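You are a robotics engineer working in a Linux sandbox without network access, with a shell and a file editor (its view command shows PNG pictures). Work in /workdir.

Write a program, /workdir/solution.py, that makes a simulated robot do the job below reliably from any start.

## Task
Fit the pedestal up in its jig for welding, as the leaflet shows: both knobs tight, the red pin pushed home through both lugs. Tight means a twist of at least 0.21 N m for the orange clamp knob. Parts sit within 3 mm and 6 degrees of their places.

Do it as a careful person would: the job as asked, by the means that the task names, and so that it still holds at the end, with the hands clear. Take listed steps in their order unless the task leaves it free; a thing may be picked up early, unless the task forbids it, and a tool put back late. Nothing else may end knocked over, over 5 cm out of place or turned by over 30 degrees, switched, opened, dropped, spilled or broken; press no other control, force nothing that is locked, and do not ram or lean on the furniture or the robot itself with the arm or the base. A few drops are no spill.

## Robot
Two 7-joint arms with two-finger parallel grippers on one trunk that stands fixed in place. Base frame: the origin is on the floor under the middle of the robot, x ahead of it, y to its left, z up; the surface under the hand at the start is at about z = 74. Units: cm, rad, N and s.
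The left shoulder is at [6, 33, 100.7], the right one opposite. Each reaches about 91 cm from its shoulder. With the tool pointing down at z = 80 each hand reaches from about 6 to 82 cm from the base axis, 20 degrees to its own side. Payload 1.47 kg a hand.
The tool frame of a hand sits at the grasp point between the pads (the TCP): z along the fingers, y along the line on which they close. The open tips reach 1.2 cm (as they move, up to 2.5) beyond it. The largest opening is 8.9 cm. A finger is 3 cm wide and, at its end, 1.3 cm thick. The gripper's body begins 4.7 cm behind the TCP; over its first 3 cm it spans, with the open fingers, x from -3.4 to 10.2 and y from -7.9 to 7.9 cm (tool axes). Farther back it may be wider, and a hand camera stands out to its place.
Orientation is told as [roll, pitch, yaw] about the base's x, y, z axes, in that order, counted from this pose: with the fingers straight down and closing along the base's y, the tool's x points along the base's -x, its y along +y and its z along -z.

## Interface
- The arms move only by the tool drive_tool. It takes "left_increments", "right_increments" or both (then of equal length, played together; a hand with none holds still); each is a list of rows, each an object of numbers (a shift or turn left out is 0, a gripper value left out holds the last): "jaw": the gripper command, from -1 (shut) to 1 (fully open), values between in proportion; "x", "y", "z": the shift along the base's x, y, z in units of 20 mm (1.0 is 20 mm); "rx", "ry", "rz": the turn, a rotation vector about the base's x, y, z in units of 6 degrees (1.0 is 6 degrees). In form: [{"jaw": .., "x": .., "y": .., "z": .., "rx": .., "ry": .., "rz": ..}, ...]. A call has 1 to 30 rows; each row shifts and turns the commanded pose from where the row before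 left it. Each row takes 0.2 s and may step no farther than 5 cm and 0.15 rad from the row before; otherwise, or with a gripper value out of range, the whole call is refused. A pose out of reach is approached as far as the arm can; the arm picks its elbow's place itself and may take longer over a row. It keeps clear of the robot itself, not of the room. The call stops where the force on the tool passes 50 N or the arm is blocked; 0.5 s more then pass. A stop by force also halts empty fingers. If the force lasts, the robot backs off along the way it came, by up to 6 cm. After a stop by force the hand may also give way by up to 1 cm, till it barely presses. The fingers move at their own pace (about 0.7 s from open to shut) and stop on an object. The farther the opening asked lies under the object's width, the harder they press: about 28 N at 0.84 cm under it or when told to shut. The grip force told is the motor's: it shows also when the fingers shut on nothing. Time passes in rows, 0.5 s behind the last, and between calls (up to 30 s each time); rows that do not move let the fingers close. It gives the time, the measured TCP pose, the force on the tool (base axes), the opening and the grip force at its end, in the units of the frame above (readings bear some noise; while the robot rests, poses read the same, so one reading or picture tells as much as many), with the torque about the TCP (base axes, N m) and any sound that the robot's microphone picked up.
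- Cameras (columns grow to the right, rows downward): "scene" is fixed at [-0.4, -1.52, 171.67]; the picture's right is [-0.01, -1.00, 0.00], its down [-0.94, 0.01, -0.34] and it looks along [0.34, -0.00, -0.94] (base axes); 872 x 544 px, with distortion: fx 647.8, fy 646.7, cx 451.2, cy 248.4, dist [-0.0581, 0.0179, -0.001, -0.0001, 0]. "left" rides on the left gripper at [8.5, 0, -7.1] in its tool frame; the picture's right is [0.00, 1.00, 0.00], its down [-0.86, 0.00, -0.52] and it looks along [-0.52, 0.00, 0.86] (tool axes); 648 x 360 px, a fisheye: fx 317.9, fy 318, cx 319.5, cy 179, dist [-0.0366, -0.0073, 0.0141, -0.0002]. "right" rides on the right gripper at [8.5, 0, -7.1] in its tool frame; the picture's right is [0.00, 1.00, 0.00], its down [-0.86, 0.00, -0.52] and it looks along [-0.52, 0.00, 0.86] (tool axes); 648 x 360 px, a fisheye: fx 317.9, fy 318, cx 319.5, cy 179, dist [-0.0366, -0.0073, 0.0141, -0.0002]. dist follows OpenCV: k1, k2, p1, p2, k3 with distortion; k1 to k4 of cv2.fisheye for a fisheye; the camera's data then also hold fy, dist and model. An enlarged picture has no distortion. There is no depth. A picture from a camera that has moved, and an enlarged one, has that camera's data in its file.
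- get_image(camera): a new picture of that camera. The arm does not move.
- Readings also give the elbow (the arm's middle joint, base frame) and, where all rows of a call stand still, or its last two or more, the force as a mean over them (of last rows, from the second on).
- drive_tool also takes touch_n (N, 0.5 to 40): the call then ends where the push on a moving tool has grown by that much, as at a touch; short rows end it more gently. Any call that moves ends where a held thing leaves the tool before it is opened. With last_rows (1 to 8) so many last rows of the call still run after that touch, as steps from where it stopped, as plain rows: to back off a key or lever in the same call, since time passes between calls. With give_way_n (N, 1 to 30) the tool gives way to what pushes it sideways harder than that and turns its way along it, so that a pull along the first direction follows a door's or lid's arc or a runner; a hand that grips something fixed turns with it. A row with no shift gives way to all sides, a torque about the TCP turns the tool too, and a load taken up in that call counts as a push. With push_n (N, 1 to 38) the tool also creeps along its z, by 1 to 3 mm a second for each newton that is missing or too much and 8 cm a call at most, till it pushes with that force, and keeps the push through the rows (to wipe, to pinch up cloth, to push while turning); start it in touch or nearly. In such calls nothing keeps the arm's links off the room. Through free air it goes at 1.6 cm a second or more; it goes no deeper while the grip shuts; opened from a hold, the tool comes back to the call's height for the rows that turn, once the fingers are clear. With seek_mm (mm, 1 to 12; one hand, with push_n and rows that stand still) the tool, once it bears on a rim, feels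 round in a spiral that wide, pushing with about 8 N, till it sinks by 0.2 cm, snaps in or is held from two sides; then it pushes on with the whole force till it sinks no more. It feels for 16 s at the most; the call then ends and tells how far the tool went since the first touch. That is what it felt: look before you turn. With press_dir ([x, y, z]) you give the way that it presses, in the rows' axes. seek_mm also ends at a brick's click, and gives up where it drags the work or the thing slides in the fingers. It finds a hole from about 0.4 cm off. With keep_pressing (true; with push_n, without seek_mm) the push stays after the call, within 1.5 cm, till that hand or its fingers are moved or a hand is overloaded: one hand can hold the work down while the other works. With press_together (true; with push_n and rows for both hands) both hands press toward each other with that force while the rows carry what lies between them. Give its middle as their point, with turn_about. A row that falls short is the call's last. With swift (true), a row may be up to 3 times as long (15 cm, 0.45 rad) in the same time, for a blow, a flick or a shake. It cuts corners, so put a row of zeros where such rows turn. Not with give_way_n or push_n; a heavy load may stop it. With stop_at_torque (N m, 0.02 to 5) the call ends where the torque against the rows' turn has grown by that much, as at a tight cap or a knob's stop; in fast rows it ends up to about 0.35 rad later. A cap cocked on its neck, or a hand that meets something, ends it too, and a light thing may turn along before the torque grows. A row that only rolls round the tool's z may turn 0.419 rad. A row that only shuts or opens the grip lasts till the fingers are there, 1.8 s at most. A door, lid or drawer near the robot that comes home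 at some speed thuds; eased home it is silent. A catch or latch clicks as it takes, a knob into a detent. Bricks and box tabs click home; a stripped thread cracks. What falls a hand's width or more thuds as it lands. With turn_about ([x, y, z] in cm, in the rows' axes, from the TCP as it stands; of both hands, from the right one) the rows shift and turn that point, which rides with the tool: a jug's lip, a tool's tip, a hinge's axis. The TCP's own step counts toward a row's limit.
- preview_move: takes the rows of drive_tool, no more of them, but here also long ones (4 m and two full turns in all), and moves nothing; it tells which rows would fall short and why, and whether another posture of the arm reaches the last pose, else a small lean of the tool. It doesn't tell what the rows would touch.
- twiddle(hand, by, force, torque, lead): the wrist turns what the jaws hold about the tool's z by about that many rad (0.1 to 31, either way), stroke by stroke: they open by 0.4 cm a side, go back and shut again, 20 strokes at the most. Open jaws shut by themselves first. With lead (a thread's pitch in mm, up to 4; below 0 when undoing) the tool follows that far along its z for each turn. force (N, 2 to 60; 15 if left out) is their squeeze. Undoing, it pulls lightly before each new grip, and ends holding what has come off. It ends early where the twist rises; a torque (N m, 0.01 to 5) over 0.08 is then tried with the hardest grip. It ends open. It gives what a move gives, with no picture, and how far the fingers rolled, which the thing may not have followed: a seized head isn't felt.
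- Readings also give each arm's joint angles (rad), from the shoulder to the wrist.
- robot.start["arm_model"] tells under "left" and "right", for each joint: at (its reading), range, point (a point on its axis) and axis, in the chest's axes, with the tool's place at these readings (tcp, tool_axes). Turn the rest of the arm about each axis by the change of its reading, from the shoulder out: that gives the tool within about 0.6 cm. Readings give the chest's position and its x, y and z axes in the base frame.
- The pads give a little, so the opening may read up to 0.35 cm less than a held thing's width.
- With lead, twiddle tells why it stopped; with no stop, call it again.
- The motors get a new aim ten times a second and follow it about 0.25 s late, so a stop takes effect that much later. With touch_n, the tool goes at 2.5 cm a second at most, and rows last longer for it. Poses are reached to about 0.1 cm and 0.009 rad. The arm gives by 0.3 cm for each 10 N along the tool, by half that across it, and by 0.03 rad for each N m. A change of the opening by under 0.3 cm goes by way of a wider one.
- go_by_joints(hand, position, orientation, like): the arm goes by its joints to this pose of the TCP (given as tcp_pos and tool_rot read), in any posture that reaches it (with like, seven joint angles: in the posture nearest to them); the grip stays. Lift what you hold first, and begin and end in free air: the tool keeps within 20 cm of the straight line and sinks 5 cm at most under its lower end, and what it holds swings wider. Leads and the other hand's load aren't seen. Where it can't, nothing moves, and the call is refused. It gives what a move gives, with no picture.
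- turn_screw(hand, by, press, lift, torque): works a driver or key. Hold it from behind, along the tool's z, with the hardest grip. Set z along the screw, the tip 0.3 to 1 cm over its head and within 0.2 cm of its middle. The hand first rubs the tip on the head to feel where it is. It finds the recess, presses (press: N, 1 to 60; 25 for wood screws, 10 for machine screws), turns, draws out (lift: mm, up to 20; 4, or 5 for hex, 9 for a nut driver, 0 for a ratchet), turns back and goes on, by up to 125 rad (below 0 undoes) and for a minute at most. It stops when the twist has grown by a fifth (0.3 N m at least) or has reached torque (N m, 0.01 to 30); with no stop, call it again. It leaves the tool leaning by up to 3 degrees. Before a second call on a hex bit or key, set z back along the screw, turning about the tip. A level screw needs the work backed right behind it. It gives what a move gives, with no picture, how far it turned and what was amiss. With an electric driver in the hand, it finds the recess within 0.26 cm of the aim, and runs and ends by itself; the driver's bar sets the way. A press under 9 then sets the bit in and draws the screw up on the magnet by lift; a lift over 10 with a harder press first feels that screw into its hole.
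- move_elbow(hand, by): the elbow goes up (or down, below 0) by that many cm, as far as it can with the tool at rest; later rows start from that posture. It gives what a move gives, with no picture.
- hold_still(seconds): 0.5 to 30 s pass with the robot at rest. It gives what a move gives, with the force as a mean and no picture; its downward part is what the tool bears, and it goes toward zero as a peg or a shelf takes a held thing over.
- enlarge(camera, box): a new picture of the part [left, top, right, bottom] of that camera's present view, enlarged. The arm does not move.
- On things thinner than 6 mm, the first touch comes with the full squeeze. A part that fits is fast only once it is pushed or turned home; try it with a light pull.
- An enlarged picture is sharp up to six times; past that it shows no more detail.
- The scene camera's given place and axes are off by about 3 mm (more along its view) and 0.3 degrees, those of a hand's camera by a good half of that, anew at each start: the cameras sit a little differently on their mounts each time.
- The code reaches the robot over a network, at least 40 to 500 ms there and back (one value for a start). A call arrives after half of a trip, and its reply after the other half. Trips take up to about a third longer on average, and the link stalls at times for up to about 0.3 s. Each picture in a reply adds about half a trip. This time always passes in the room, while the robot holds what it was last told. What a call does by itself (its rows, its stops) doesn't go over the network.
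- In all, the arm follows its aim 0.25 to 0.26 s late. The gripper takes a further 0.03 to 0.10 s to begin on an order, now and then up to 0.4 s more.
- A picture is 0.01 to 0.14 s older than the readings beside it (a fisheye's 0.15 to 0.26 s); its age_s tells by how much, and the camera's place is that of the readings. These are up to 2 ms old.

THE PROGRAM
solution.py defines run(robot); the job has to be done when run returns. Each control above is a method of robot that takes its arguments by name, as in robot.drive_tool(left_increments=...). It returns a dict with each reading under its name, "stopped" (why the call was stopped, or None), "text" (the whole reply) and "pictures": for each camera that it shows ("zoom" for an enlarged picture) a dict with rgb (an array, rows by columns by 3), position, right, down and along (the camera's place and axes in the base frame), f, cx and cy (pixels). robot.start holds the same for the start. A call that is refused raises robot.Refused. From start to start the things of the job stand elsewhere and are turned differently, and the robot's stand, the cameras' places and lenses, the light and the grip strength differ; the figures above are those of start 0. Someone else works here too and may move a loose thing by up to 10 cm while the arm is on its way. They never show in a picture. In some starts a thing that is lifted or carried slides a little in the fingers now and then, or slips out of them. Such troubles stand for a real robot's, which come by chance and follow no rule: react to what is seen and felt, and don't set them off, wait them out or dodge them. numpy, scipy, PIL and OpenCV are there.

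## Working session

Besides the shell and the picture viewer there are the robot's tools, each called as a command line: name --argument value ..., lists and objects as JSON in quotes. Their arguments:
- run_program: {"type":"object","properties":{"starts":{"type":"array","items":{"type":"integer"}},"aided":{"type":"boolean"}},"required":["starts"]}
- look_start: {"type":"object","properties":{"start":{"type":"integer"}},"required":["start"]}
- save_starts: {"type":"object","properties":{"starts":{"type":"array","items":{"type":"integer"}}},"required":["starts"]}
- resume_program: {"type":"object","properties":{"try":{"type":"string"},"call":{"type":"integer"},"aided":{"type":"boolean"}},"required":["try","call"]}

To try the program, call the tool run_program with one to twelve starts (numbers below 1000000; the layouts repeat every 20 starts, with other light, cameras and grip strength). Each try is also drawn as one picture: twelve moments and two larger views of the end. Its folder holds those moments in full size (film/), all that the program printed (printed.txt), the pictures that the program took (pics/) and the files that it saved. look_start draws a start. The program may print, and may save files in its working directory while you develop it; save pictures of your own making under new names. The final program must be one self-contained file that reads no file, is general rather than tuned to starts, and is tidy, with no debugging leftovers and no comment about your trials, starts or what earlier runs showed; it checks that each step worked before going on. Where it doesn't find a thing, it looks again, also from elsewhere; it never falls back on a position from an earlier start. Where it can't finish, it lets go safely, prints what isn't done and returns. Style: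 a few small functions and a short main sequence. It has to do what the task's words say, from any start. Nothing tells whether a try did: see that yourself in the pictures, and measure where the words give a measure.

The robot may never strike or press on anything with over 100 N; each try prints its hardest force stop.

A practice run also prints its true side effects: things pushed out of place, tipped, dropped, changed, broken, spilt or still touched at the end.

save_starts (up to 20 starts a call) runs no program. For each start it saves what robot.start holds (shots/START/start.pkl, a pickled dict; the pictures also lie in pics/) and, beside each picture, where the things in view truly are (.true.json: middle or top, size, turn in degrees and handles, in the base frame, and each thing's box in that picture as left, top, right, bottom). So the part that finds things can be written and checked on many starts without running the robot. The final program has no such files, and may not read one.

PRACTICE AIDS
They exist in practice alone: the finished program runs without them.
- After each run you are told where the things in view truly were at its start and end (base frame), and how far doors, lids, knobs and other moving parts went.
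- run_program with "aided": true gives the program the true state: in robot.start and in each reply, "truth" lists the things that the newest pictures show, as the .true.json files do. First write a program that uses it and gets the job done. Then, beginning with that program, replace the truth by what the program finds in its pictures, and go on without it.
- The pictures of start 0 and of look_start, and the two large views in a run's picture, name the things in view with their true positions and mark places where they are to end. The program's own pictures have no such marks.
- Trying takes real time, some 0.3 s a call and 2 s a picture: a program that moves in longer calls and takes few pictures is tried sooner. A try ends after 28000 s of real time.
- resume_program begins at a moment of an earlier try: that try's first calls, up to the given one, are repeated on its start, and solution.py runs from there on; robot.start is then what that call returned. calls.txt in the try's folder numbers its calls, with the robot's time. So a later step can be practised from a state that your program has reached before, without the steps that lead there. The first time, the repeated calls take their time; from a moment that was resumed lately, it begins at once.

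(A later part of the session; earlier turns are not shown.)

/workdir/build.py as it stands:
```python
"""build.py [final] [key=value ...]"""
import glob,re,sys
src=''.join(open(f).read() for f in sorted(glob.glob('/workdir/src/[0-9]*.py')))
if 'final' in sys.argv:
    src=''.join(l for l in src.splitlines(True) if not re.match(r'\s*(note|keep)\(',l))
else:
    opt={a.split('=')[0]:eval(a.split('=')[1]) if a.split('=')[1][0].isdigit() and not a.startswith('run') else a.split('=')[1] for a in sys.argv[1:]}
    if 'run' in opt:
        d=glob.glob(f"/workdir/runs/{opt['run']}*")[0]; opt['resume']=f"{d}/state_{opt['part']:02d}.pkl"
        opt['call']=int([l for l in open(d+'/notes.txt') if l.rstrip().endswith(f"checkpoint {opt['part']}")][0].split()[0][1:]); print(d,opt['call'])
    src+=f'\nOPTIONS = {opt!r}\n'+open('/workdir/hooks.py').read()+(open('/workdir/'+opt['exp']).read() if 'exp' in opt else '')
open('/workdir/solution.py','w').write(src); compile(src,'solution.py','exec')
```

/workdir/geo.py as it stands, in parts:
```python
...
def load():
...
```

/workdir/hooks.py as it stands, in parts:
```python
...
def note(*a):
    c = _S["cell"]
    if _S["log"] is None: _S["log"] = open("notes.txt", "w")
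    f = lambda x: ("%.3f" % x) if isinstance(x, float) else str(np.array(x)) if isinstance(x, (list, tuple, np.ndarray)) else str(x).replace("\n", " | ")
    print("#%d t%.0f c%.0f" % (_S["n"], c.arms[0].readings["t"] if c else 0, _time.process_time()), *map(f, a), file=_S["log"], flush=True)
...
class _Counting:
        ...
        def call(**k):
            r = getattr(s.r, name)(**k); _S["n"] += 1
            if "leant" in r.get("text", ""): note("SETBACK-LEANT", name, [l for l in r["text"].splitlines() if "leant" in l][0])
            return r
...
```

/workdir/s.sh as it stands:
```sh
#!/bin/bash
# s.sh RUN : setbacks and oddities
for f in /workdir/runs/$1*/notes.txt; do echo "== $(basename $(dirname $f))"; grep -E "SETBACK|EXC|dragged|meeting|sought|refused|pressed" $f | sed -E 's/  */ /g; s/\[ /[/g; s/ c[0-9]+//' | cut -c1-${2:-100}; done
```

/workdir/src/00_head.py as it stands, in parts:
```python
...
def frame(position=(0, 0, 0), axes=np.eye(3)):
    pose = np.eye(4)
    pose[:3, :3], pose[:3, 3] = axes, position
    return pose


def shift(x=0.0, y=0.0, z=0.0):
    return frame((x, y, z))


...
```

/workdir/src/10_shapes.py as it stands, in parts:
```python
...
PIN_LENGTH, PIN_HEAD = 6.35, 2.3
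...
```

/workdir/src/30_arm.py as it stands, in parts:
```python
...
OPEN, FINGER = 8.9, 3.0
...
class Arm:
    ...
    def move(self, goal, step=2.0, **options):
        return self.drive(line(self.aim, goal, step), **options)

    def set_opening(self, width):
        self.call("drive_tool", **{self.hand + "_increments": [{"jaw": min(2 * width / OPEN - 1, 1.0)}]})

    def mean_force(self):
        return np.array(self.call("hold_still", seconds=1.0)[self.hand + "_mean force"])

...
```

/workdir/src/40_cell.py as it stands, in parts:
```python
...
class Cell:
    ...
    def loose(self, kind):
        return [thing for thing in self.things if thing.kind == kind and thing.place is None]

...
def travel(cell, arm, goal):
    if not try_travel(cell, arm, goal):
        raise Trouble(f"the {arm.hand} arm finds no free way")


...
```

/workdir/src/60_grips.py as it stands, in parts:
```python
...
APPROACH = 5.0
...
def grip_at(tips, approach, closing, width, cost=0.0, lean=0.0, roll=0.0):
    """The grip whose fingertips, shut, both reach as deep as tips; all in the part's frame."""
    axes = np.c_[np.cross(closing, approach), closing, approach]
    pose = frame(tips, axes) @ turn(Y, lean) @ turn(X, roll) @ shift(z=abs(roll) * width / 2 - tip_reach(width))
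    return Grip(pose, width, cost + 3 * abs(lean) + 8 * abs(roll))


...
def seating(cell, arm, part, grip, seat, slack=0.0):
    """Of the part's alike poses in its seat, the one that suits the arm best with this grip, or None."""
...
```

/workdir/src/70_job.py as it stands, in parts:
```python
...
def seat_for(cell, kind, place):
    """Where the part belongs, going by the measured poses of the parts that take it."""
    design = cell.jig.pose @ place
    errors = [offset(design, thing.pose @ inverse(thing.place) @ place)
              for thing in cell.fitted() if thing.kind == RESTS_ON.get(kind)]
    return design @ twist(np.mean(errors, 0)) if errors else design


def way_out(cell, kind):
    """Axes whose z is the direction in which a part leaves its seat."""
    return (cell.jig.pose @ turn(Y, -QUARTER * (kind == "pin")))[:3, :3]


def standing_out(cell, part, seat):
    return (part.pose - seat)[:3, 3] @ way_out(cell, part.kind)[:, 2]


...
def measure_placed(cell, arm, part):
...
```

run_program --starts '[135,136,137,138,139,141,147,155,140,143,149,153]'

```text
start 135: the program ran to its end; ended at 1518 s after 584 calls; force stops 0; side effects: none; picture: runs/042_start135/film.png
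truly, at the start (base frame, cm): long foot plate middle [27.6, 17.1, 75.2], turned -91.0 degrees; short top plate middle [24.3, -0.6, 74.3], turned -91.0 degrees; long web middle [52.5, 18.0, 77.5], turned -90.0 degrees; cross rib middle [52.5, -3.5, 76.9], turned -90.0 degrees; eye lug middle [52.5, -14.0, 76.8], turned -90.0 degrees; long web middle [52.5, 6.0, 77.5], turned -90.0 degrees; cross rib middle [52.5, -8.5, 76.9], turned -90.0 degrees; eye lug middle [52.5, -19.0, 76.8], turned -90.0 degrees; red gauge pin middle [40.4, -27.0, 76.4], turned 0.0 degrees; orange clamp knob middle [27.4, -23.8, 75.6], turned -83.0 degrees; orange clamp knob middle [43.8, -6.7, 75.6], turned -165.0 degrees; pedestal leaflet middle [70.4, -13.8, 87.3], turned -90.0 degrees; blue plug middle [39.3, 45.1, 74.8], turned 0.0 degrees; red plug middle [34.9, 45.7, 74.8], turned 0.0 degrees; yellow plug middle [43.7, 47.1, 74.8], turned 0.0 degrees; white plug middle [30.5, 44.8, 74.8], turned 0.0 degrees
truly, at the end (base frame, cm): long foot plate middle [37.0, -3.0, 76.7], turned -90.0 degrees; short top plate middle [37.0, -2.9, 82.3], turned -90.0 degrees; long web middle [35.6, -2.9, 79.5], turned -90.0 degrees; cross rib middle [37.0, 0.4, 79.5], turned -90.0 degrees; eye lug middle [37.0, -5.2, 84.5], turned -90.0 degrees; long web middle [38.4, -2.9, 79.5], turned 90.0 degrees; cross rib middle [37.0, -6.3, 79.5], turned -90.0 degrees; eye lug middle [37.0, -0.6, 84.5], turned -90.0 degrees; red gauge pin middle [37.0, -3.5, 85.1], turned 0.0 degrees; orange clamp knob middle [37.0, 5.0, 78.6], turned 64.0 degrees; orange clamp knob middle [37.0, -11.0, 78.6], turned 167.0 degrees; yellow plug middle [43.7, 47.1, 74.8], turned 0.0 degrees; blue plug middle [39.3, 45.1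, 74.8], turned 0.0 degrees; red plug middle [34.9, 45.7, 74.8], turned 0.0 degrees; white plug middle [30.5, 44.8, 74.8], turned 0.0 degrees; green plug middle [26.1, 47.7, 74.8], turned 0.0 degrees

start 136: the program ran to its end; ended at 1314 s after 581 calls; force stops 0; side effects: none; picture: runs/042_start136/film.png
truly, at the start (base frame, cm): long foot plate middle [36.1, -17.3, 75.6], turned -15.0 degrees; short top plate middle [30.8, 15.8, 74.5], turned 0.0 degrees; long web middle [57.5, 3.0, 77.5], turned -90.0 degrees; cross rib middle [57.5, -18.5, 76.9], turned -90.0 degrees; eye lug middle [57.5, -29.0, 76.8], turned -90.0 degrees; long web middle [57.5, -9.0, 77.5], turned -90.0 degrees; cross rib middle [57.5, -23.5, 76.9], turned -90.0 degrees; eye lug middle [57.5, -34.0, 76.8], turned -90.0 degrees; red gauge pin middle [45.4, -42.0, 76.4], turned 0.0 degrees; orange clamp knob middle [35.0, -35.8, 75.6], turned 43.0 degrees; orange clamp knob middle [52.7, -43.1, 75.6], turned -113.0 degrees; pedestal leaflet middle [73.8, -11.3, 87.3], turned -86.0 degrees; blue plug middle [44.3, 30.1, 74.8], turned 0.0 degrees; red plug middle [39.9, 30.7, 74.8], turned 0.0 degrees; white plug middle [35.5, 29.8, 74.8], turned 0.0 degrees; yellow plug middle [48.7, 32.1, 74.8], turned 0.0 degrees
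truly, at the end (base frame, cm): long foot plate middle [42.0, -18.0, 76.7], turned 90.0 degrees; short top plate middle [42.0, -18.0, 82.3], turned -90.0 degrees; long web middle [40.6, -18.0, 79.5], turned -90.0 degrees; cross rib middle [42.0, -14.6, 79.5], turned -90.0 degrees; eye lug middle [42.0, -20.2, 84.5], turned -90.0 degrees; long web middle [43.4, -18.0, 79.5], turned -90.0 degrees; cross rib middle [42.0, -21.4, 79.5], turned -90.0 degrees; eye lug middle [42.0, -15.7, 84.5], turned -90.0 degrees; red gauge pin middle [42.0, -18.6, 85.1], turned 0.0 degrees; orange clamp knob middle [42.0, -26.0, 78.6], turned -112.0 degrees; orange clamp knob middle [42.0, -10.0, 78.6], turned -159.0 degrees; yellow plug middle [48.7, 32.1, 74.8], turned 0.0 degrees; red plug middle [39.9, 30.7, 74.8], turned 0.0 degrees; blue plug middle [44.3, 30.1, 74.8], turned 0.0 degrees; green plug middle [31.1, 32.7, 74.8], turned 0.0 degrees; white plug middle [35.5, 29.8, 74.8], turned 0.0 degrees

start 137: the program ran to its end; ended at 1281 s after 566 calls; force stops 0; side effects: none; picture: runs/042_start137/film.png
truly, at the start (base frame, cm): long foot plate middle [33.8, 11.2, 75.6], turned -64.0 degrees; short top plate middle [51.1, 18.5, 75.1], turned -103.0 degrees; long web middle [57.5, 8.0, 77.5], turned -90.0 degrees; cross rib middle [57.5, -13.5, 76.9], turned -90.0 degrees; eye lug middle [57.5, -24.0, 76.8], turned -90.0 degrees; long web middle [57.5, -4.0, 77.5], turned -90.0 degrees; cross rib middle [57.5, -18.5, 76.9], turned -90.0 degrees; eye lug middle [57.5, -29.0, 76.8], turned -90.0 degrees; red gauge pin middle [45.4, -37.0, 76.4], turned 0.0 degrees; orange clamp knob middle [28.9, -14.7, 75.6], turned -23.0 degrees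; orange clamp knob middle [37.2, -34.7, 75.6], turned 95.0 degrees; pedestal leaflet middle [78.1, -13.2, 87.3], turned -87.0 degrees; blue plug middle [44.3, 35.1, 74.8], turned 0.0 degrees; yellow plug middle [48.7, 37.1, 74.8], turned 0.0 degrees; red plug middle [39.9, 35.7, 74.8], turned 0.0 degrees
truly, at the end (base frame, cm): long foot plate middle [42.0, -13.0, 76.7], turned 90.0 degrees; short top plate middle [42.0, -12.9, 82.3], turned -89.0 degrees; long web middle [40.6, -13.0, 79.5], turned -90.0 degrees; cross rib middle [42.0, -9.5, 79.5], turned -89.0 degrees; eye lug middle [42.1, -15.2, 84.5], turned -89.0 degrees; long web middle [43.4, -12.9, 79.5], turned -90.0 degrees; cross rib middle [42.0, -16.4, 79.5], turned -90.0 degrees; eye lug middle [42.0, -10.6, 84.5], turned -89.0 degrees; red gauge pin middle [42.0, -13.5, 85.2], turned 7.0 degrees; orange clamp knob middle [42.0, -21.0, 78.6], turned -174.0 degrees; orange clamp knob middle [42.0, -5.0, 78.6], turned -9.0 degrees; red plug middle [39.9, 35.7, 74.8], turned 0.0 degrees; yellow plug middle [48.7, 37.1, 74.8], turned 0.0 degrees; blue plug middle [44.3, 35.1, 74.8], turned 0.0 degrees; green plug middle [31.1, 37.7, 74.8], turned 0.0 degrees; white plug middle [35.5, 34.8, 74.8], turned 0.0 degrees

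start 138: the program ran to its end; ended at 1443 s after 563 calls; force stops 0; side effects: none; picture: runs/042_start138/film.png
truly, at the start (base frame, cm): long foot plate middle [48.3, -25.4, 75.4], turned -84.0 degrees; short top plate middle [43.9, 10.4, 75.7], turned -169.0 degrees; long web middle [57.5, 3.0, 77.5], turned -90.0 degrees; cross rib middle [57.5, -18.5, 76.9], turned -90.0 degrees; eye lug middle [57.5, -29.0, 76.8], turned -90.0 degrees; long web middle [57.5, -9.0, 77.5], turned -90.0 degrees; cross rib middle [57.5, -23.5, 76.9], turned -90.0 degrees; eye lug middle [57.5, -34.0, 76.8], turned -90.0 degrees; red gauge pin middle [45.4, -42.0, 76.4], turned 0.0 degrees; orange clamp knob middle [30.1, -13.3, 75.6], turned -175.0 degrees; orange clamp knob middle [62.4, -40.9, 75.6], turned -145.0 degrees
truly, at the end (base frame, cm): long foot plate middle [42.0, -18.0, 76.7], turned 90.0 degrees; short top plate middle [42.0, -17.9, 82.3], turned -90.0 degrees; long web middle [40.6, -18.0, 79.5], turned -90.0 degrees; cross rib middle [42.0, -14.5, 79.5], turned -90.0 degrees; eye lug middle [42.0, -20.2, 84.5], turned -90.0 degrees; long web middle [43.4, -18.0, 79.5], turned -90.0 degrees; cross rib middle [42.0, -21.3, 79.5], turned -90.0 degrees; eye lug middle [42.0, -15.6, 84.5], turned -90.0 degrees; red gauge pin middle [42.0, -18.5, 85.1], turned 0.0 degrees; orange clamp knob middle [42.0, -26.0, 78.6], turned 34.0 degrees; orange clamp knob middle [42.0, -10.0, 78.6], turned 113.0 degrees; yellow plug middle [48.7, 32.1, 74.8], turned 0.0 degrees; red plug middle [39.9, 30.7, 74.8], turned 0.0 degrees; blue plug middle [44.3, 30.1, 74.8], turned 0.0 degrees; green plug middle [31.1, 32.7, 74.8], turned 0.0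 degrees; white plug middle [35.5, 29.8, 74.8], turned 0.0 degrees

start 139: the program ran to its end; ended at 1627 s after 632 calls; force stops 0; side effects: none; picture: runs/042_start139/film.png
truly, at the start (base frame, cm): long foot plate middle [39.0, 3.7, 75.3], turned 75.0 degrees; short top plate middle [51.2, 6.1, 75.4], turned 65.0 degrees; long web middle [62.5, 8.0, 77.5], turned -90.0 degrees; cross rib middle [62.5, -13.5, 76.9], turned -90.0 degrees; eye lug middle [62.5, -24.0, 76.8], turned -90.0 degrees; long web middle [62.5, -4.0, 77.5], turned -90.0 degrees; cross rib middle [62.5, -18.5, 76.9], turned -90.0 degrees; eye lug middle [62.5, -29.0, 76.8], turned -90.0 degrees; red gauge pin middle [50.4, -37.0, 76.4], turned 0.0 degrees; orange clamp knob middle [57.8, -37.1, 75.6], turned -179.0 degrees; orange clamp knob middle [35.4, -22.7, 75.6], turned 25.0 degrees
truly, at the end (base frame, cm): long foot plate middle [47.0, -13.0, 76.7], turned 90.0 degrees; short top plate middle [47.0, -13.0, 82.3], turned 90.0 degrees; long web middle [45.6, -13.0, 79.5], turned -90.0 degrees; cross rib middle [47.0, -9.6, 79.5], turned -90.0 degrees; eye lug middle [47.0, -15.2, 84.5], turned -90.0 degrees; long web middle [48.4, -13.0, 79.5], turned -90.0 degrees; cross rib middle [47.0, -16.4, 79.5], turned 90.0 degrees; eye lug middle [47.0, -10.7, 84.5], turned -90.0 degrees; red gauge pin middle [47.0, -13.6, 85.1], turned 0.0 degrees; orange clamp knob middle [47.0, -5.0, 78.6], turned 111.0 degrees; orange clamp knob middle [47.0, -21.0, 78.6], turned -128.0 degrees; green plug middle [36.1, 37.7, 74.8], turned 0.0 degrees; red plug middle [44.9, 35.7, 74.8], turned 0.0 degrees; white plug middle [40.5, 34.8, 74.8], turned 0.0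 degrees; blue plug middle [49.3, 35.1, 74.8], turned 0.0 degrees; yellow plug middle [53.7, 37.1, 74.8], turned 0.0 degrees

start 141: the program ran to its end; ended at 1636 s after 656 calls; force stops 0; side effects: none; picture: runs/042_start141/film.png
truly, at the start (base frame, cm): long foot plate middle [33.4, 6.6, 75.5], turned -107.0 degrees; short top plate middle [48.4, -4.7, 75.3], turned 101.0 degrees; long web middle [57.5, 3.0, 77.5], turned -90.0 degrees; cross rib middle [57.5, -18.5, 76.9], turned -90.0 degrees; eye lug middle [57.5, -29.0, 76.8], turned -90.0 degrees; long web middle [57.5, -9.0, 77.5], turned -90.0 degrees; cross rib middle [57.5, -23.5, 76.9], turned -90.0 degrees; eye lug middle [57.5, -34.0, 76.8], turned -90.0 degrees; red gauge pin middle [45.4, -42.0, 76.4], turned 0.0 degrees; orange clamp knob middle [58.1, -43.2, 75.6], turned 165.0 degrees; orange clamp knob middle [38.6, -55.9, 75.6], turned -165.0 degrees; blue plug middle [44.3, 30.1, 74.8], turned 0.0 degrees; red plug middle [39.9, 30.7, 74.8], turned 0.0 degrees; white plug middle [35.5, 29.8, 74.8], turned 0.0 degrees; yellow plug middle [48.7, 32.1, 74.8], turned 0.0 degrees; green plug middle [31.1, 32.7, 74.8], turned 0.0 degrees
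truly, at the end (base frame, cm): long foot plate middle [42.0, -18.0, 76.7], turned -90.0 degrees; short top plate middle [42.0, -17.9, 82.3], turned 90.0 degrees; long web middle [40.6, -18.0, 79.5], turned -90.0 degrees; cross rib middle [42.0, -14.6, 79.5], turned -90.0 degrees; eye lug middle [42.1, -20.2, 84.5], turned -90.0 degrees; long web middle [43.4, -18.0, 79.5], turned -90.0 degrees; cross rib middle [42.0, -21.4, 79.5], turned -90.0 degrees; eye lug middle [42.0, -15.7, 84.5], turned -90.0 degrees; red gauge pin middle [42.0, -18.6, 85.2], turned -179.0 degrees; orange clamp knob middle [42.0, -26.0, 78.6], turned 13.0 degrees; orange clamp knob middle [42.0, -10.0, 78.6], turned 35.0 degrees; yellow plug middle [48.7, 32.1, 74.8], turned 0.0 degrees; red plug middle [39.9, 30.7, 74.8], turned 0.0 degrees; blue plug middle [44.3, 30.1, 74.8], turned 0.0 degrees; green plug middle [31.1, 32.7, 74.8], turned 0.0 degrees; white plug middle [35.5, 29.8, 74.8], turned 0.0 degrees

start 147: the program ran to its end; ended at 1331 s after 550 calls; force stops 0; side effects: none; picture: runs/042_start147/film.png
truly, at the start (base frame, cm): long foot plate middle [53.7, -10.1, 75.3], turned -90.0 degrees; short top plate middle [50.5, 10.4, 75.7], turned 41.0 degrees; long web middle [62.5, 8.0, 77.5], turned -90.0 degrees; cross rib middle [62.5, -13.5, 76.9], turned -90.0 degrees; eye lug middle [62.5, -24.0, 76.8], turned -90.0 degrees; long web middle [62.5, -4.0, 77.5], turned -90.0 degrees; cross rib middle [62.5, -18.5, 76.9], turned -90.0 degrees; eye lug middle [62.5, -29.0, 76.8], turned -90.0 degrees; red gauge pin middle [50.4, -37.0, 76.4], turned 0.0 degrees; orange clamp knob middle [56.0, -42.7, 75.6], turned -51.0 degrees; orange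 clamp knob middle [36.7, -19.4, 75.6], turned -90.0 degrees; white plug middle [40.5, 34.8, 74.8], turned 0.0 degrees; blue plug middle [49.3, 35.1, 74.8], turned 0.0 degrees; red plug middle [44.9, 35.7, 74.8], turned 0.0 degrees; yellow plug middle [53.7, 37.1, 74.8], turned 0.0 degrees; green plug middle [36.1, 37.7, 74.8], turned 0.0 degrees
truly, at the end (base frame, cm): long foot plate middle [47.0, -13.0, 76.7], turned -90.0 degrees; short top plate middle [47.0, -12.9, 82.3], turned 90.0 degrees; long web middle [45.6, -13.0, 79.5], turned -90.0 degrees; cross rib middle [47.0, -9.5, 79.5], turned -90.0 degrees; eye lug middle [47.0, -15.2, 84.5], turned -90.0 degrees; long web middle [48.4, -13.0, 79.5], turned 90.0 degrees; cross rib middle [47.0, -16.4, 79.5], turned -90.0 degrees; eye lug middle [46.9, -10.6, 84.5], turned -90.0 degrees; red gauge pin middle [47.0, -13.5, 85.1], turned 1.0 degrees; orange clamp knob middle [47.0, -5.0, 78.6], turned -163.0 degrees; orange clamp knob middle [47.0, -21.0, 78.6], turned 129.0 degrees; green plug middle [36.1, 37.7, 74.8], turned 0.0 degrees; red plug middle [44.9, 35.7, 74.8], turned 0.0 degrees; white plug middle [40.5, 34.8, 74.8], turned 0.0 degrees; blue plug middle [49.3, 35.1, 74.8], turned 0.0 degrees; yellow plug middle [53.7, 37.1, 74.8], turned 0.0 degrees

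start 155: the program ran to its end; ended at 1257 s after 567 calls; force stops 0; side effects: none; picture: runs/042_start155/film.png
truly, at the start (base frame, cm): long foot plate middle [27.6, 17.1, 75.2], turned -91.0 degrees; short top plate middle [24.3, -0.6, 74.3], turned -91.0 degrees; long web middle [52.5, 18.0, 77.5], turned -90.0 degrees; cross rib middle [52.5, -3.5, 76.9], turned -90.0 degrees; eye lug middle [52.5, -14.0, 76.8], turned -90.0 degrees; long web middle [52.5, 6.0, 77.5], turned -90.0 degrees; cross rib middle [52.5, -8.5, 76.9], turned -90.0 degrees; eye lug middle [52.5, -19.0, 76.8], turned -90.0 degrees; red gauge pin middle [40.4, -27.0, 76.4], turned 0.0 degrees; orange clamp knob middle [27.4, -23.8, 75.6], turned -83.0 degrees; orange clamp knob middle [43.8, -6.7, 75.6], turned -165.0 degrees; pedestal leaflet middle [70.4, -13.8, 87.3], turned -90.0 degrees; blue plug middle [39.3, 45.1, 74.8], turned 0.0 degrees; red plug middle [34.9, 45.7, 74.8], turned 0.0 degrees; yellow plug middle [43.7, 47.1, 74.8], turned 0.0 degrees; white plug middle [30.5, 44.8, 74.8], turned 0.0 degrees
truly, at the end (base frame, cm): long foot plate middle [37.0, -3.0, 76.7], turned -90.0 degrees; short top plate middle [37.0, -3.0, 82.3], turned -90.0 degrees; long web middle [35.6, -3.0, 79.5], turned -90.0 degrees; cross rib middle [37.0, 0.4, 79.5], turned -89.0 degrees; eye lug middle [37.0, -5.2, 84.5], turned -90.0 degrees; long web middle [38.4, -3.0, 79.5], turned 90.0 degrees; cross rib middle [37.0, -6.4, 79.5], turned -90.0 degrees; eye lug middle [37.0, -0.6, 84.5], turned -89.0 degrees; red gauge pin middle [37.0, -3.7, 85.2], turned 3.0 degrees; orange clamp knob middle [37.0, 5.0, 78.6], turned 49.0 degrees; orange clamp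 knob middle [37.0, -11.0, 78.6], turned 162.0 degrees; yellow plug middle [43.7, 47.1, 74.8], turned 0.0 degrees; blue plug middle [39.3, 45.1, 74.8], turned 0.0 degrees; red plug middle [34.9, 45.7, 74.8], turned 0.0 degrees; white plug middle [30.5, 44.8, 74.8], turned 0.0 degrees; green plug middle [26.1, 47.7, 74.8], turned 0.0 degrees

start 140: the program ran to its end; ended at 1303 s after 580 calls; force stops 0; side effects: none; picture: runs/042_start140/film.png
truly, at the start (base frame, cm): long foot plate middle [26.6, 17.5, 75.0], turned 113.0 degrees; short top plate middle [41.4, 25.8, 75.7], turned -94.0 degrees; long web middle [52.5, 18.0, 77.5], turned -90.0 degrees; cross rib middle [52.5, -3.5, 76.9], turned -90.0 degrees; eye lug middle [52.5, -14.0, 76.8], turned -90.0 degrees; long web middle [52.5, 6.0, 77.5], turned -90.0 degrees; cross rib middle [52.5, -8.5, 76.9], turned -90.0 degrees; eye lug middle [52.5, -19.0, 76.8], turned -90.0 degrees; red gauge pin middle [40.4, -27.0, 76.4], turned 0.0 degrees; orange clamp knob middle [43.2, -35.7, 75.6], turned -47.0 degrees; orange clamp knob middle [61.3, -19.9, 75.6], turned 80.0 degrees; pedestal leaflet middle [68.6, 5.0, 87.3], turned -91.0 degrees
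truly, at the end (base frame, cm): long foot plate middle [37.0, -3.0, 76.7], turned -90.0 degrees; short top plate middle [37.0, -3.0, 82.3], turned -90.0 degrees; long web middle [35.6, -3.0, 79.5], turned -90.0 degrees; cross rib middle [37.0, 0.4, 79.5], turned -90.0 degrees; eye lug middle [37.0, -5.3, 84.5], turned 90.0 degrees; long web middle [38.4, -3.0, 79.5], turned 90.0 degrees; cross rib middle [37.0, -6.4, 79.5], turned -90.0 degrees; eye lug middle [37.0, -0.7, 84.5], turned -90.0 degrees; red gauge pin middle [37.1, -3.6, 85.1], turned 0.0 degrees; orange clamp knob middle [37.0, -11.0, 78.6], turned -173.0 degrees; orange clamp knob middle [37.0, 5.0, 78.6], turned -126.0 degrees; yellow plug middle [43.7, 47.1, 74.8], turned 0.0 degrees; blue plug middle [39.3, 45.1, 74.8], turned 0.0 degrees; red plug middle [34.9, 45.7, 74.8], turned 0.0 degrees; white plug middle [30.5, 44.8, 74.8], turned 0.0 degrees; green plug middle [26.1, 47.7, 74.8], turned 0.0 degrees

start 143: the program ran to its end; ended at 1420 s after 556 calls; force stops 0; side effects: none; picture: runs/042_start143/film.png
truly, at the start (base frame, cm): long foot plate middle [39.1, 5.3, 75.7], turned 102.0 degrees; short top plate middle [53.0, 14.3, 75.1], turned -40.0 degrees; long web middle [62.5, 3.0, 77.5], turned -90.0 degrees; cross rib middle [62.5, -18.5, 76.9], turned -90.0 degrees; eye lug middle [62.5, -29.0, 76.8], turned -90.0 degrees; long web middle [62.5, -9.0, 77.5], turned -90.0 degrees; cross rib middle [62.5, -23.5, 76.9], turned -90.0 degrees; eye lug middle [62.5, -34.0, 76.8], turned -90.0 degrees; red gauge pin middle [50.4, -42.0, 76.4], turned 0.0 degrees; orange clamp knob middle [38.1, -22.3, 75.6], turned 36.0 degrees; orange clamp knob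 middle [36.1, -32.0, 75.6], turned 136.0 degrees
truly, at the end (base frame, cm): long foot plate middle [47.0, -18.0, 76.7], turned -90.0 degrees; short top plate middle [47.1, -18.0, 82.3], turned 90.0 degrees; long web middle [45.6, -18.0, 79.5], turned -90.0 degrees; cross rib middle [47.1, -14.6, 79.5], turned -90.0 degrees; eye lug middle [47.1, -20.2, 84.5], turned -90.0 degrees; long web middle [48.4, -18.0, 79.5], turned -90.0 degrees; cross rib middle [47.1, -21.4, 79.5], turned -90.0 degrees; eye lug middle [47.1, -15.6, 84.5], turned -90.0 degrees; red gauge pin middle [47.1, -18.5, 85.2], turned 1.0 degrees; orange clamp knob middle [47.0, -26.0, 78.6], turned -109.0 degrees; orange clamp knob middle [47.0, -10.0, 78.6], turned 28.0 degrees; green plug middle [36.1, 32.8, 74.8], turned 0.0 degrees; red plug middle [44.9, 30.8, 74.8], turned 0.0 degrees; white plug middle [40.5, 29.9, 74.8], turned 0.0 degrees; blue plug middle [49.3, 30.2, 74.8], turned 0.0 degrees; yellow plug middle [53.7, 32.2, 74.8], turned 0.0 degrees

start 149: the program ran to its end; ended at 1594 s after 624 calls; force stops 0; side effects: none; picture: runs/042_start149/film.png
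truly, at the start (base frame, cm): long foot plate middle [27.3, 20.1, 75.3], turned -74.0 degrees; short top plate middle [39.0, 29.6, 75.1], turned -108.0 degrees; long web middle [52.5, 18.0, 77.5], turned -90.0 degrees; cross rib middle [52.5, -3.5, 76.9], turned -90.0 degrees; eye lug middle [52.5, -14.0, 76.8], turned -90.0 degrees; long web middle [52.5, 6.0, 77.5], turned -90.0 degrees; cross rib middle [52.5, -8.5, 76.9], turned -90.0 degrees; eye lug middle [52.5, -19.0, 76.8], turned -90.0 degrees; red gauge pin middle [40.4, -27.0, 76.4], turned 0.0 degrees; orange clamp knob middle [25.0, -2.9, 75.6], turned 145.0 degrees; orange clamp knob middle [44.0, 0.7, 75.6], turned 173.0 degrees; pedestal leaflet middle [69.2, -4.7, 87.3], turned -87.0 degrees; blue plug middle [39.3, 45.2, 74.8], turned 0.0 degrees; red plug middle [34.9, 45.8, 74.8], turned 0.0 degrees; yellow plug middle [43.7, 47.2, 74.8], turned 0.0 degrees; white plug middle [30.5, 44.9, 74.8], turned 0.0 degrees
truly, at the end (base frame, cm): long foot plate middle [37.0, -3.0, 76.7], turned -90.0 degrees; short top plate middle [37.0, -3.0, 82.3], turned -90.0 degrees; long web middle [35.6, -3.0, 79.5], turned -90.0 degrees; cross rib middle [37.0, 0.4, 79.5], turned -89.0 degrees; eye lug middle [37.0, -5.2, 84.5], turned 90.0 degrees; long web middle [38.4, -3.0, 79.5], turned -90.0 degrees; cross rib middle [37.0, -6.4, 79.5], turned -90.0 degrees; eye lug middle [37.0, -0.6, 84.5], turned -90.0 degrees; red gauge pin middle [37.0, -3.6, 85.1], turned 0.0 degrees; orange clamp knob middle [37.0, 5.0, 78.6], turned 106.0 degrees; orange clamp knob middle [37.0, -11.0, 78.6], turned -11.0 degrees; yellow plug middle [43.7, 47.2, 74.8], turned 0.0 degrees; blue plug middle [39.3, 45.2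, 74.8], turned 0.0 degrees; red plug middle [34.9, 45.8, 74.8], turned 0.0 degrees; white plug middle [30.5, 44.9, 74.8], turned 0.0 degrees; green plug middle [26.1, 47.8, 74.8], turned 0.0 degrees

start 153: the program ran to its end; ended at 1406 s after 647 calls; force stops 0; side effects: none; picture: runs/042_start153/film.png
truly, at the start (base frame, cm): long foot plate middle [42.7, 15.2, 75.2], turned 57.0 degrees; short top plate middle [56.7, -1.4, 75.2], turned 97.0 degrees; long web middle [62.5, 3.0, 77.5], turned -90.0 degrees; cross rib middle [62.5, -18.5, 76.9], turned -90.0 degrees; eye lug middle [62.5, -29.0, 76.8], turned -90.0 degrees; long web middle [62.5, -9.0, 77.5], turned -90.0 degrees; cross rib middle [62.5, -23.5, 76.9], turned -90.0 degrees; eye lug middle [62.5, -34.0, 76.8], turned -90.0 degrees; red gauge pin middle [50.4, -42.0, 76.4], turned 0.0 degrees; orange clamp knob middle [62.2, -46.8, 75.6], turned 13.0 degrees; orange clamp knob middle [48.2, -33.1, 75.6], turned -78.0 degrees; blue plug middle [49.3, 30.2, 74.8], turned 0.0 degrees; white plug middle [40.5, 29.9, 74.8], turned 0.0 degrees; red plug middle [44.9, 30.8, 74.8], turned 0.0 degrees; yellow plug middle [53.7, 32.2, 74.8], turned 0.0 degrees; green plug middle [36.1, 32.8, 74.8], turned 0.0 degrees
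truly, at the end (base frame, cm): long foot plate middle [47.0, -18.0, 76.7], turned 90.0 degrees; short top plate middle [47.0, -17.9, 82.3], turned 90.0 degrees; long web middle [45.6, -18.0, 79.5], turned -90.0 degrees; cross rib middle [47.0, -14.6, 79.5], turned -90.0 degrees; eye lug middle [47.1, -20.2, 84.5], turned -90.0 degrees; long web middle [48.4, -18.0, 79.5], turned -90.0 degrees; cross rib middle [47.1, -21.3, 79.5], turned -90.0 degrees; eye lug middle [47.1, -15.6, 84.5], turned -89.0 degrees; red gauge pin middle [47.1, -18.5, 85.1], turned 1.0 degrees; orange clamp knob middle [47.0, -10.0, 78.6], turned -50.0 degrees; orange clamp knob middle [47.0, -26.0, 78.6], turned 143.0 degrees; green plug middle [36.1, 32.8, 74.8], turned 0.0 degrees; red plug middle [44.9, 30.8, 74.8], turned 0.0 degrees; white plug middle [40.5, 29.9, 74.8], turned 0.0 degrees; blue plug middle [49.3, 30.2, 74.8], turned 0.0 degrees; yellow plug middle [53.7, 32.2, 74.8], turned 0.0 degrees
```

```bash
cd /workdir; ./s.sh 042 110 | grep -v -E "sought|pressed" | uniq -f2 -c; cat runs/042*/printed.txt; grep -h twiddle runs/042*/notes.txt | grep twist | cut -d' ' -f5- | cut -c1-170 | sed -E 's/\[.*//' | sort | uniq -c | sort -rn | head -30
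```

```text
      2 == 042_start135
      1 #139 t436 SETBACK the knob is not where it was
      3 == 042_start137
      1 #265 t877 SETBACK the rib slipped out of the fingers
      1 #391 t1135 SETBACK the top plate slipped out of the fingers
      1 == 042_start140
      1 #66 t172 SETBACK the fingers missed the foot plate
      1 #80 t207 dragged [-2.5 -1. 0. ] 6 [24.5 17.43 77.26] [-3.7 0.3 14. ]
      4 == 042_start141
      1 #63 t176 SETBACK the knob is not where it was
      1 #220 t828 SETBACK the web slipped out of the fingers
      1 == 042_start153
      1 #66 t170 SETBACK the foot plate slipped out of the fingers
      1 == 042_start155
      7 the twist at the wrist rose to the torque asked for 3.630 
      5 the twist at the wrist rose to the torque asked for 3.211 
      3 the twist at the wrist rose to the torque asked for 3.648 
      2 the twist at the wrist rose to the torque asked for 3.805 
      2 the twist at the wrist rose to the torque asked for 2.356 
      1 the twist at the wrist rose to the torque asked for 4.067 
      1 the twist at the wrist rose to the torque asked for 3.386 
      1 the twist at the wrist rose to the torque asked for 3.194 
      1 the twist at the wrist rose to the torque asked for 2.723 
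      1 the twist at the wrist rose to the torque asked for 2.339 
```

View /workdir/runs/042_start155/film.png

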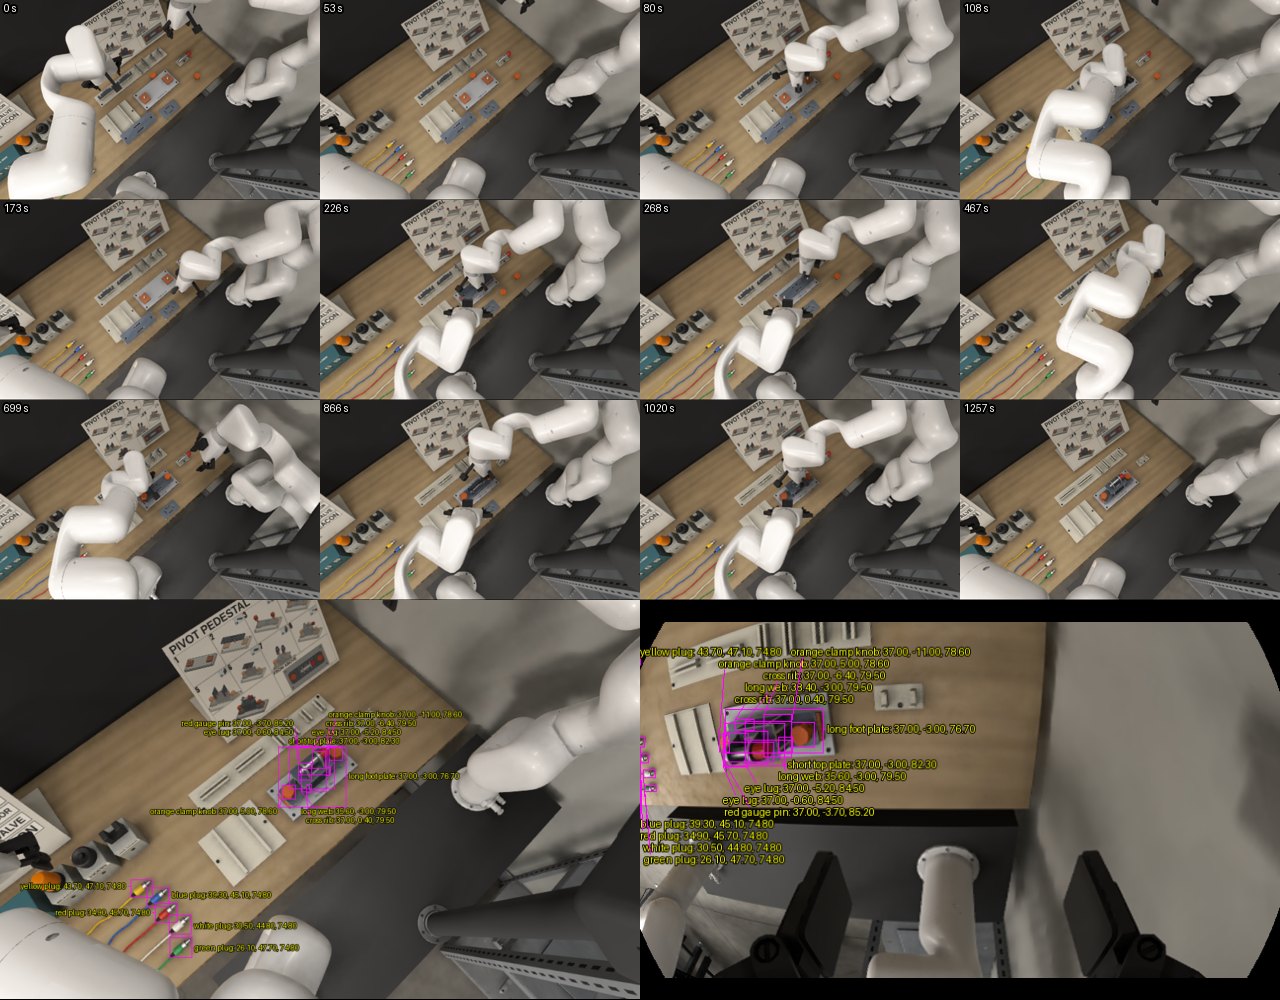

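```bash
cd /workdir && grep -n "PIN_LENGTH,\|LUG_X,\|LUG_X =" src/00_head.py src/10_shapes.py | head; grep -n '"pin"\|"lug"' src/10_shapes.py; for d in runs/039_start1{22,24,26,30,31,32,34} runs/042*; do echo "$(basename $d) $(grep -E "pressed" $d/notes.txt | cut -d' ' -f5- | sed -E 's/  */ /g' | tr '\n' ' ') | $(grep -E "sits pin" $d/notes.txt | tail -2 | cut -d' ' -f6- | sed -E 's/\] \[.*//; s/  */ /g' | tr '\n' ' ') | $(grep -E "placed pin" $d/notes.txt | tail -1 | cut -d' ' -f6- | sed -E 's/  */ /g')"; done
```

```text
src/10_shapes.py:135:STUD_X, WEB_Y, RIB_X, LUG_X = 8.0, 1.4, 3.42, 2.3
src/10_shapes.py:137:PIN_LENGTH, PIN_HEAD = 6.35, 2.3
src/10_shapes.py:159:                 Prism(circle(1.58), 0.2 - PIN_LENGTH, 0, spacing=0.15)),
155:    "lug": sheet(mirrored(np.vstack([[(0.85, -TAB), (1, -0.4), (1, 0), (2.16, 0), (2.16, 0.7)],
158:    "pin": Shape(Prism(circle(2.36), 0, PIN_HEAD, spacing=0.15),
176:SYMMETRIES = {"foot plate": FLIPS, "top plate": FLIPS, "web": FLIPS[:2], "rib": FLIPS[:2], "lug": FLIPS[:2],
177:              "knob": ROUND, "pin": ROUND}
039_start122 [-0.032 -0.109 0. ] False [ 0. -0.8 0.5]  | [-0.09 0.004 0.086 [-0.065 0.05 0.056  | [ 37.088 -13.815 85.11 ] 0.791
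039_start124 [ 0.02 -0.102 0.068] False [ 0.1 -0.2 -0.4]  | [-0.011 -0.039 -0.008 [ 0.035 0.023 -0.02   | [ 47.127 -13.701 85.071] 0.720
039_start126 [ 0.067 -0.021 -0.02 ] False [ 1. -1.3 1. ]  | [-0.039 -0.004 -0.066 [-0.053 0.011 -0.074  | [ 42.031 -13.588 85.164] 0.795
039_start130 [-0.037 -0.075 -0.021] False [-1.2 -1.8 -0.2]  | [-0.04 -0.03 -0.009 [0.01 0.025 0.01   | [ 42.002 -18.598 85.119] 0.765
039_start131 [-0.022 -0.055 0.049] False [ 0. -2.7 0.4]  | [ 0.033 0.019 -0.25  [-0.028 0.024 -0.114  | [ 42.026 -23.401 85.185] 0.693
039_start132 [ 0.017 0.024 -0.02 ] False [ 0.7 -1.6 -0.8]  | [ 0.024 0.001 -0.163 [-0.009 -0.002 -0.169  | [ 47.022 -13.506 85.192] 0.763
039_start134 [-0.032 0.004 -0.024] False [-0.1 -1.5 0.1]  | [ 0.055 0.05 -0.181 [ 0.035 0.059 -0.104  | [ 41.984 -18.532 85.184] 0.754
042_start135 [ 0.138 0.006 -0.034] False [-0.4 -0.8 -0.1]  | [-0.039 -0.014 -0.2  [-0.091 -0.041 -0.148  | [37.039 -3.504 85.197] 0.735
042_start136 [-0.005 -0.067 0.01 ] False [ 0.6 -2.2 0.4]  | [ 0.041 0.099 -0.106 [-0.007 0.035 -0.029  | [ 41.984 -18.518 85.188] 0.751
042_start137 [-0.002 -0.011 -0.016] False [-1.3 -0.5 0.8]  | [ 0.078 0.09 -0.21  [-0.008 0.08 -0.097  | [ 42.01 -13.473 85.259] 0.743
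042_start138 [-0.032 -0.051 0.021] False [-0.8 0.2 -0.3]  | [-0.055 -0.041 -0.032 [-0.068 -0.024 -0.011  | [ 42.046 -18.581 85.156] 0.787
042_start139 [ 0.005 -0.094 -0.006] False [ 0.3 0.2 -0.4]  | [ 0.06 0.081 -0.171 [-0.044 0.006 -0.055  | [ 46.989 -13.533 85.271] 0.752
042_start140 [-0.056 -0.013 -0.041] False [-0.8 -1.3 0.5]  | [-0.063 -0.019 -0.064 [-0.06 -0.05 -0.053  | [37.089 -3.669 85.175] 0.750
042_start141 [ 0.001 -0.03 0.065] False [ 0.1 -1. 0.3]  | [ 0.107 0.111 -0.251 [ 0.084 0.146 -0.14   | [ 42.02 -18.471 85.181] 0.741
042_start143 [-0.031 -0.032 -0.042] False [ 0.5 -2.4 0.8]  | [ 0.024 0.003 -0.073 [-0.078 -0.029 -0.086  | [ 47.072 -18.583 85.262] 0.747
042_start147 [-0.029 0.041 -0.079] False [-0.6 0.6 -1. ]  | [ 0.033 0.08 -0.13  [ 0.033 0.119 -0.103  | [ 46.948 -13.597 85.153] 0.762
042_start149 [-0.044 -0.09 0.062] False [-1.6 0.3 0.8]  | [-0.07 0.046 0.03  [ 0.014 0.114 -0.031  | [37.081 -3.639 85.085] 0.769
042_start153 [ 0.012 0.02 -0.031] False [-0.5 -0.5 0.7]  | [ 0.012 0.025 -0.109 [-0.05 0.039 -0.08   | [ 47.061 -18.581 85.203] 0.752
042_start155 [ 0.003 -0.022 0.016] False [ 0.1 -1.5 0.9]  | [-0.01 0.041 -0.035 [ 0.003 0.068 -0.046  | [37.047 -3.748 85.151] 0.816
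```

```bash
cd /workdir && python3 -c "
import json;d=json.load(open('shots/155/pics/000_scene.true.json'));print(str(d)[:900])"; cat e_pin.py | head -50; grep -n "checkpoint" runs/042_start155/notes.txt | tail -2; sed -n '/checkpoint 11/,$p' runs/042_start155/notes.txt | grep -v " drive \| travel " | cut -c1-170 | tail -42; tail -2 runs/042_start155/calls.txt
```

```text
{'time_s': 0.0, 'things': [{'name': 'long foot plate', 'centre': [27.6, 17.1, 75.2], 'size': [19.2, 5.8, 0.6], 'yaw': -91.0, 'tilt': 17, 'foot_top_z': [74.0, 76.4], 'box': [327, 303, 428, 394]}, {'name': 'short top plate', 'centre': [24.3, -0.6, 74.3], 'size': [10.0, 5.8, 0.6], 'yaw': -91.0, 'tilt': 0, 'foot_top_z': [74.0, 74.6], 'box': [432, 271, 490, 327]}, {'name': 'long web', 'centre': [52.5, 18.0, 77.5], 'size': [9.6, 0.5, 6.1], 'yaw': -90.0, 'tilt': 0, 'foot_top_z': [74.4, 80.5], 'box': [264, 230, 308, 273]}, {'name': 'cross rib', 'centre': [52.5, -3.5, 76.9], 'size': [0.5, 5.8, 5.0], 'yaw': -90.0, 'tilt': 0, 'foot_top_z': [74.4, 79.4], 'box': [365, 169, 388, 200]}, {'name': 'eye lug', 'centre': [52.5, -14.0, 76.8], 'size': [0.6, 4.4, 4.8], 'yaw': -90.0, 'tilt': 0, 'foot_top_z': [74.4, 79.3], 'box': [408, 145, 425, 166]}, {'name': 'long web', 'centre': [52.5, 6.0, 77.5], 'size': [9
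import random
def mean_force(arm):
    r = arm.call("hold_still", seconds=1.0)
    if not _S.get("keys"): _S["keys"] = 1; note([k for k in r if "force" in k], r["text"][:900])
    k = [k for k in r if k.startswith(arm.hand) and "force" in k and "mean" in k] or [arm.hand + "_force"]
    return np.array(r[k[0]])
def insert(cell, arm, seat):
    axes = way_out(cell, "pin"); lugs = cell.fitted("lug"); obs = cell.other(arm)
    travel(cell, arm, frame(axes @ (0, 0, PIN_LENGTH + 1.2)) @ seat @ arm.grip.pose)
    measure_load(cell, arm)
    mid = transform(cell.jig.pose, (0, 0, DECK + 2))
    go_to_view(cell, obs, mid, -0.5, 1.0, 30.0, True)
    def look(tag):
        V = [cell.look(a, mid + (0, -1.5, 0), 6.5) for a in (obs, arm)]
        out = []
        for l in lugs:
            t = Thing("lug", l.pose); q = fit(t, V, .3, (.2, .3, .2, .3, .05, .05), [x for x in cell.things if x is not l]); out += [offset(l.pose, t.pose)[[0, 1, 3]].round(2), round(q, 2)]
        note(tag, *out); keep(cell, "exp", arm.load, V)
    def state():
        out = (arm.load.pose - seat)[:3, 3] @ axes[:, 2]
        return out, (transform(arm.load.pose, (0, 0, -out)) - seat[:3, 3]) @ axes[:, :2]
    def slide(sign, end):
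        for _ in range(30):
            out, err = state()
            force = mean_force(arm) @ axes - free
            note("step", round(out, 2), err.round(2), force.round(1))
            if sign * (out - end) > -0.06: return True
            inside = out < PIN_LENGTH - 0.7
            if abs(force[2]) > 3.5: step = -sign * 0.5
            else: step = sign * min(0.5, abs(out - end))
            aside = np.clip(0.025 * (force[:2] - (1.5 * inside, 0)), -0.06, 0.06)
            stopped = arm.move(frame(axes @ (*aside, step)) @ arm.aim, 0.125, touch_n=6)
            if stopped: note(stopped[:200])
    for bias in ((0, 0), (0.12, 0.1), (-0.12, -0.1)):
        arm.move(frame(axes @ (*bias, PIN_LENGTH + 1.0)) @ seat @ arm.grip.pose, 0.3)
        arm.move(frame(axes @ (*bias, PIN_LENGTH + 0.3)) @ seat @ arm.grip.pose, 0.3)
        free = np.mean([mean_force(arm) for _ in range(3)], 0) @ axes; note("bias", bias, free)
        slide(-1, -0.15); look("home"); slide(1, 0.05); look("eased")
        slide(1, PIN_LENGTH + 0.5)
    raise Trouble("done")
395:#437 t1070 c297 checkpoint 9
427:#476 t1120 c307 checkpoint 10
566 1253.4 s go_by_joints
567 1256.5 s go_by_joints
```

```bash
cd /workdir && cat > e_home.py <<'E'
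def _truth(cell, tag):
    r = cell.arms[0].call("get_image", camera="right"); r2 = cell.arms[0].call("get_image", camera="scene")
    T = r.get("truth") or r2.get("truth"); T = T["things"] if isinstance(T, dict) else T
    note(tag, *[f"{t['name'].split()[-1]} {t['centre']} {t.get('tilt')};" for t in T if any(k in t["name"] for k in ("pin", "lug", "top"))])
def fit_part(cell, kind, place):
    seat = seat_for(cell, kind, place); pin = cell.loose("pin")[0]; pin.pose = seat.copy(); arm = cell.arms[0]
    measure_placed(cell, arm, pin); _truth(cell, "before")
    way, grip = way_out(cell, "pin")[:, 2], grip_at((0.7, 0, PIN_HEAD + FINGER / 2), X, Y, 0)
    pose = seating(cell, arm, pin, grip, seat, slack=0.3)
    at = lambda out: frame(way * out) @ pose @ grip.pose
    arm.set_opening(0)
    travel(cell, arm, shift(z=APPROACH) @ at(0.7)); arm.move(at(0.7), 0.7, touch_n=6)
    free = arm.mean_force()
    for limit in (3, 6, 10):
        arm.move(at(0.1), 0.125, touch_n=6)
        for depth in np.arange(0.0, 1.0, 0.1):
            arm.move(at(-depth), 0.125, touch_n=12); f = (arm.mean_force() - free)
            note("depth", round(depth, 2), round((arm.pose - at(0))[:3, 3] @ way, 3), f.round(1), arm.readings.get("sound") or "")
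            if f @ way > limit: break
        _truth(cell, "pressed"); arm.move(at(0.7), 0.3); _truth(cell, "eased")
    arm.move(shift(z=APPROACH) @ at(0.7)); arm.set_opening(OPEN); measure_placed(cell, arm, pin); note(standing_out(cell, pin, seat)); _truth(cell, "after")
    pin.place = place
E
python3 build.py run=042_start155 part=10 tries=1 exp=e_home.py
```

```text
/workdir/runs/042_start155 476
```

resume_program --try "042_start155" --call 567 --aided true

```text
start 155: the program ran to its end; ended at 1371 s after 94 calls; force stops 0; side effects: none; picture: runs/043_start155/film.png
truly, at the start (base frame, cm): long foot plate middle [27.6, 17.1, 75.2], turned -91.0 degrees; short top plate middle [24.3, -0.6, 74.3], turned -91.0 degrees; long web middle [52.5, 18.0, 77.5], turned -90.0 degrees; cross rib middle [52.5, -3.5, 76.9], turned -90.0 degrees; eye lug middle [52.5, -14.0, 76.8], turned -90.0 degrees; long web middle [52.5, 6.0, 77.5], turned -90.0 degrees; cross rib middle [52.5, -8.5, 76.9], turned -90.0 degrees; eye lug middle [52.5, -19.0, 76.8], turned -90.0 degrees; red gauge pin middle [40.4, -27.0, 76.4], turned 0.0 degrees; orange clamp knob middle [27.4, -23.8, 75.6], turned -83.0 degrees; orange clamp knob middle [43.8, -6.7, 75.6], turned -165.0 degrees; pedestal leaflet middle [70.4, -13.8, 87.3], turned -90.0 degrees; blue plug middle [39.3, 45.1, 74.8], turned 0.0 degrees; red plug middle [34.9, 45.7, 74.8], turned 0.0 degrees; yellow plug middle [43.7, 47.1, 74.8], turned 0.0 degrees; white plug middle [30.5, 44.8, 74.8], turned 0.0 degrees
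truly, at the end (base frame, cm): long foot plate middle [37.0, -3.0, 76.7], turned -90.0 degrees; short top plate middle [37.0, -3.0, 82.3], turned -90.0 degrees; long web middle [35.6, -3.0, 79.5], turned -90.0 degrees; cross rib middle [37.0, 0.4, 79.5], turned -89.0 degrees; eye lug middle [37.0, -5.2, 84.5], turned -90.0 degrees; long web middle [38.4, -3.0, 79.5], turned 90.0 degrees; cross rib middle [37.0, -6.4, 79.5], turned -90.0 degrees; eye lug middle [37.0, -0.6, 84.5], turned -90.0 degrees; red gauge pin middle [37.0, -3.6, 85.1], turned -179.0 degrees; orange clamp knob middle [37.0, 5.0, 78.6], turned 50.0 degrees; orange clamp knob middle [37.0, -11.0, 78.6], turned 164.0 degrees; yellow plug middle [43.7, 47.1, 74.8], turned 0.0 degrees; blue plug middle [39.3, 45.1, 74.8], turned 0.0 degrees; red plug middle [34.9, 45.7, 74.8], turned 0.0 degrees; white plug middle [30.5, 44.8, 74.8], turned 0.0 degrees; green plug middle [26.1, 47.7, 74.8], turned 0.0 degrees
```

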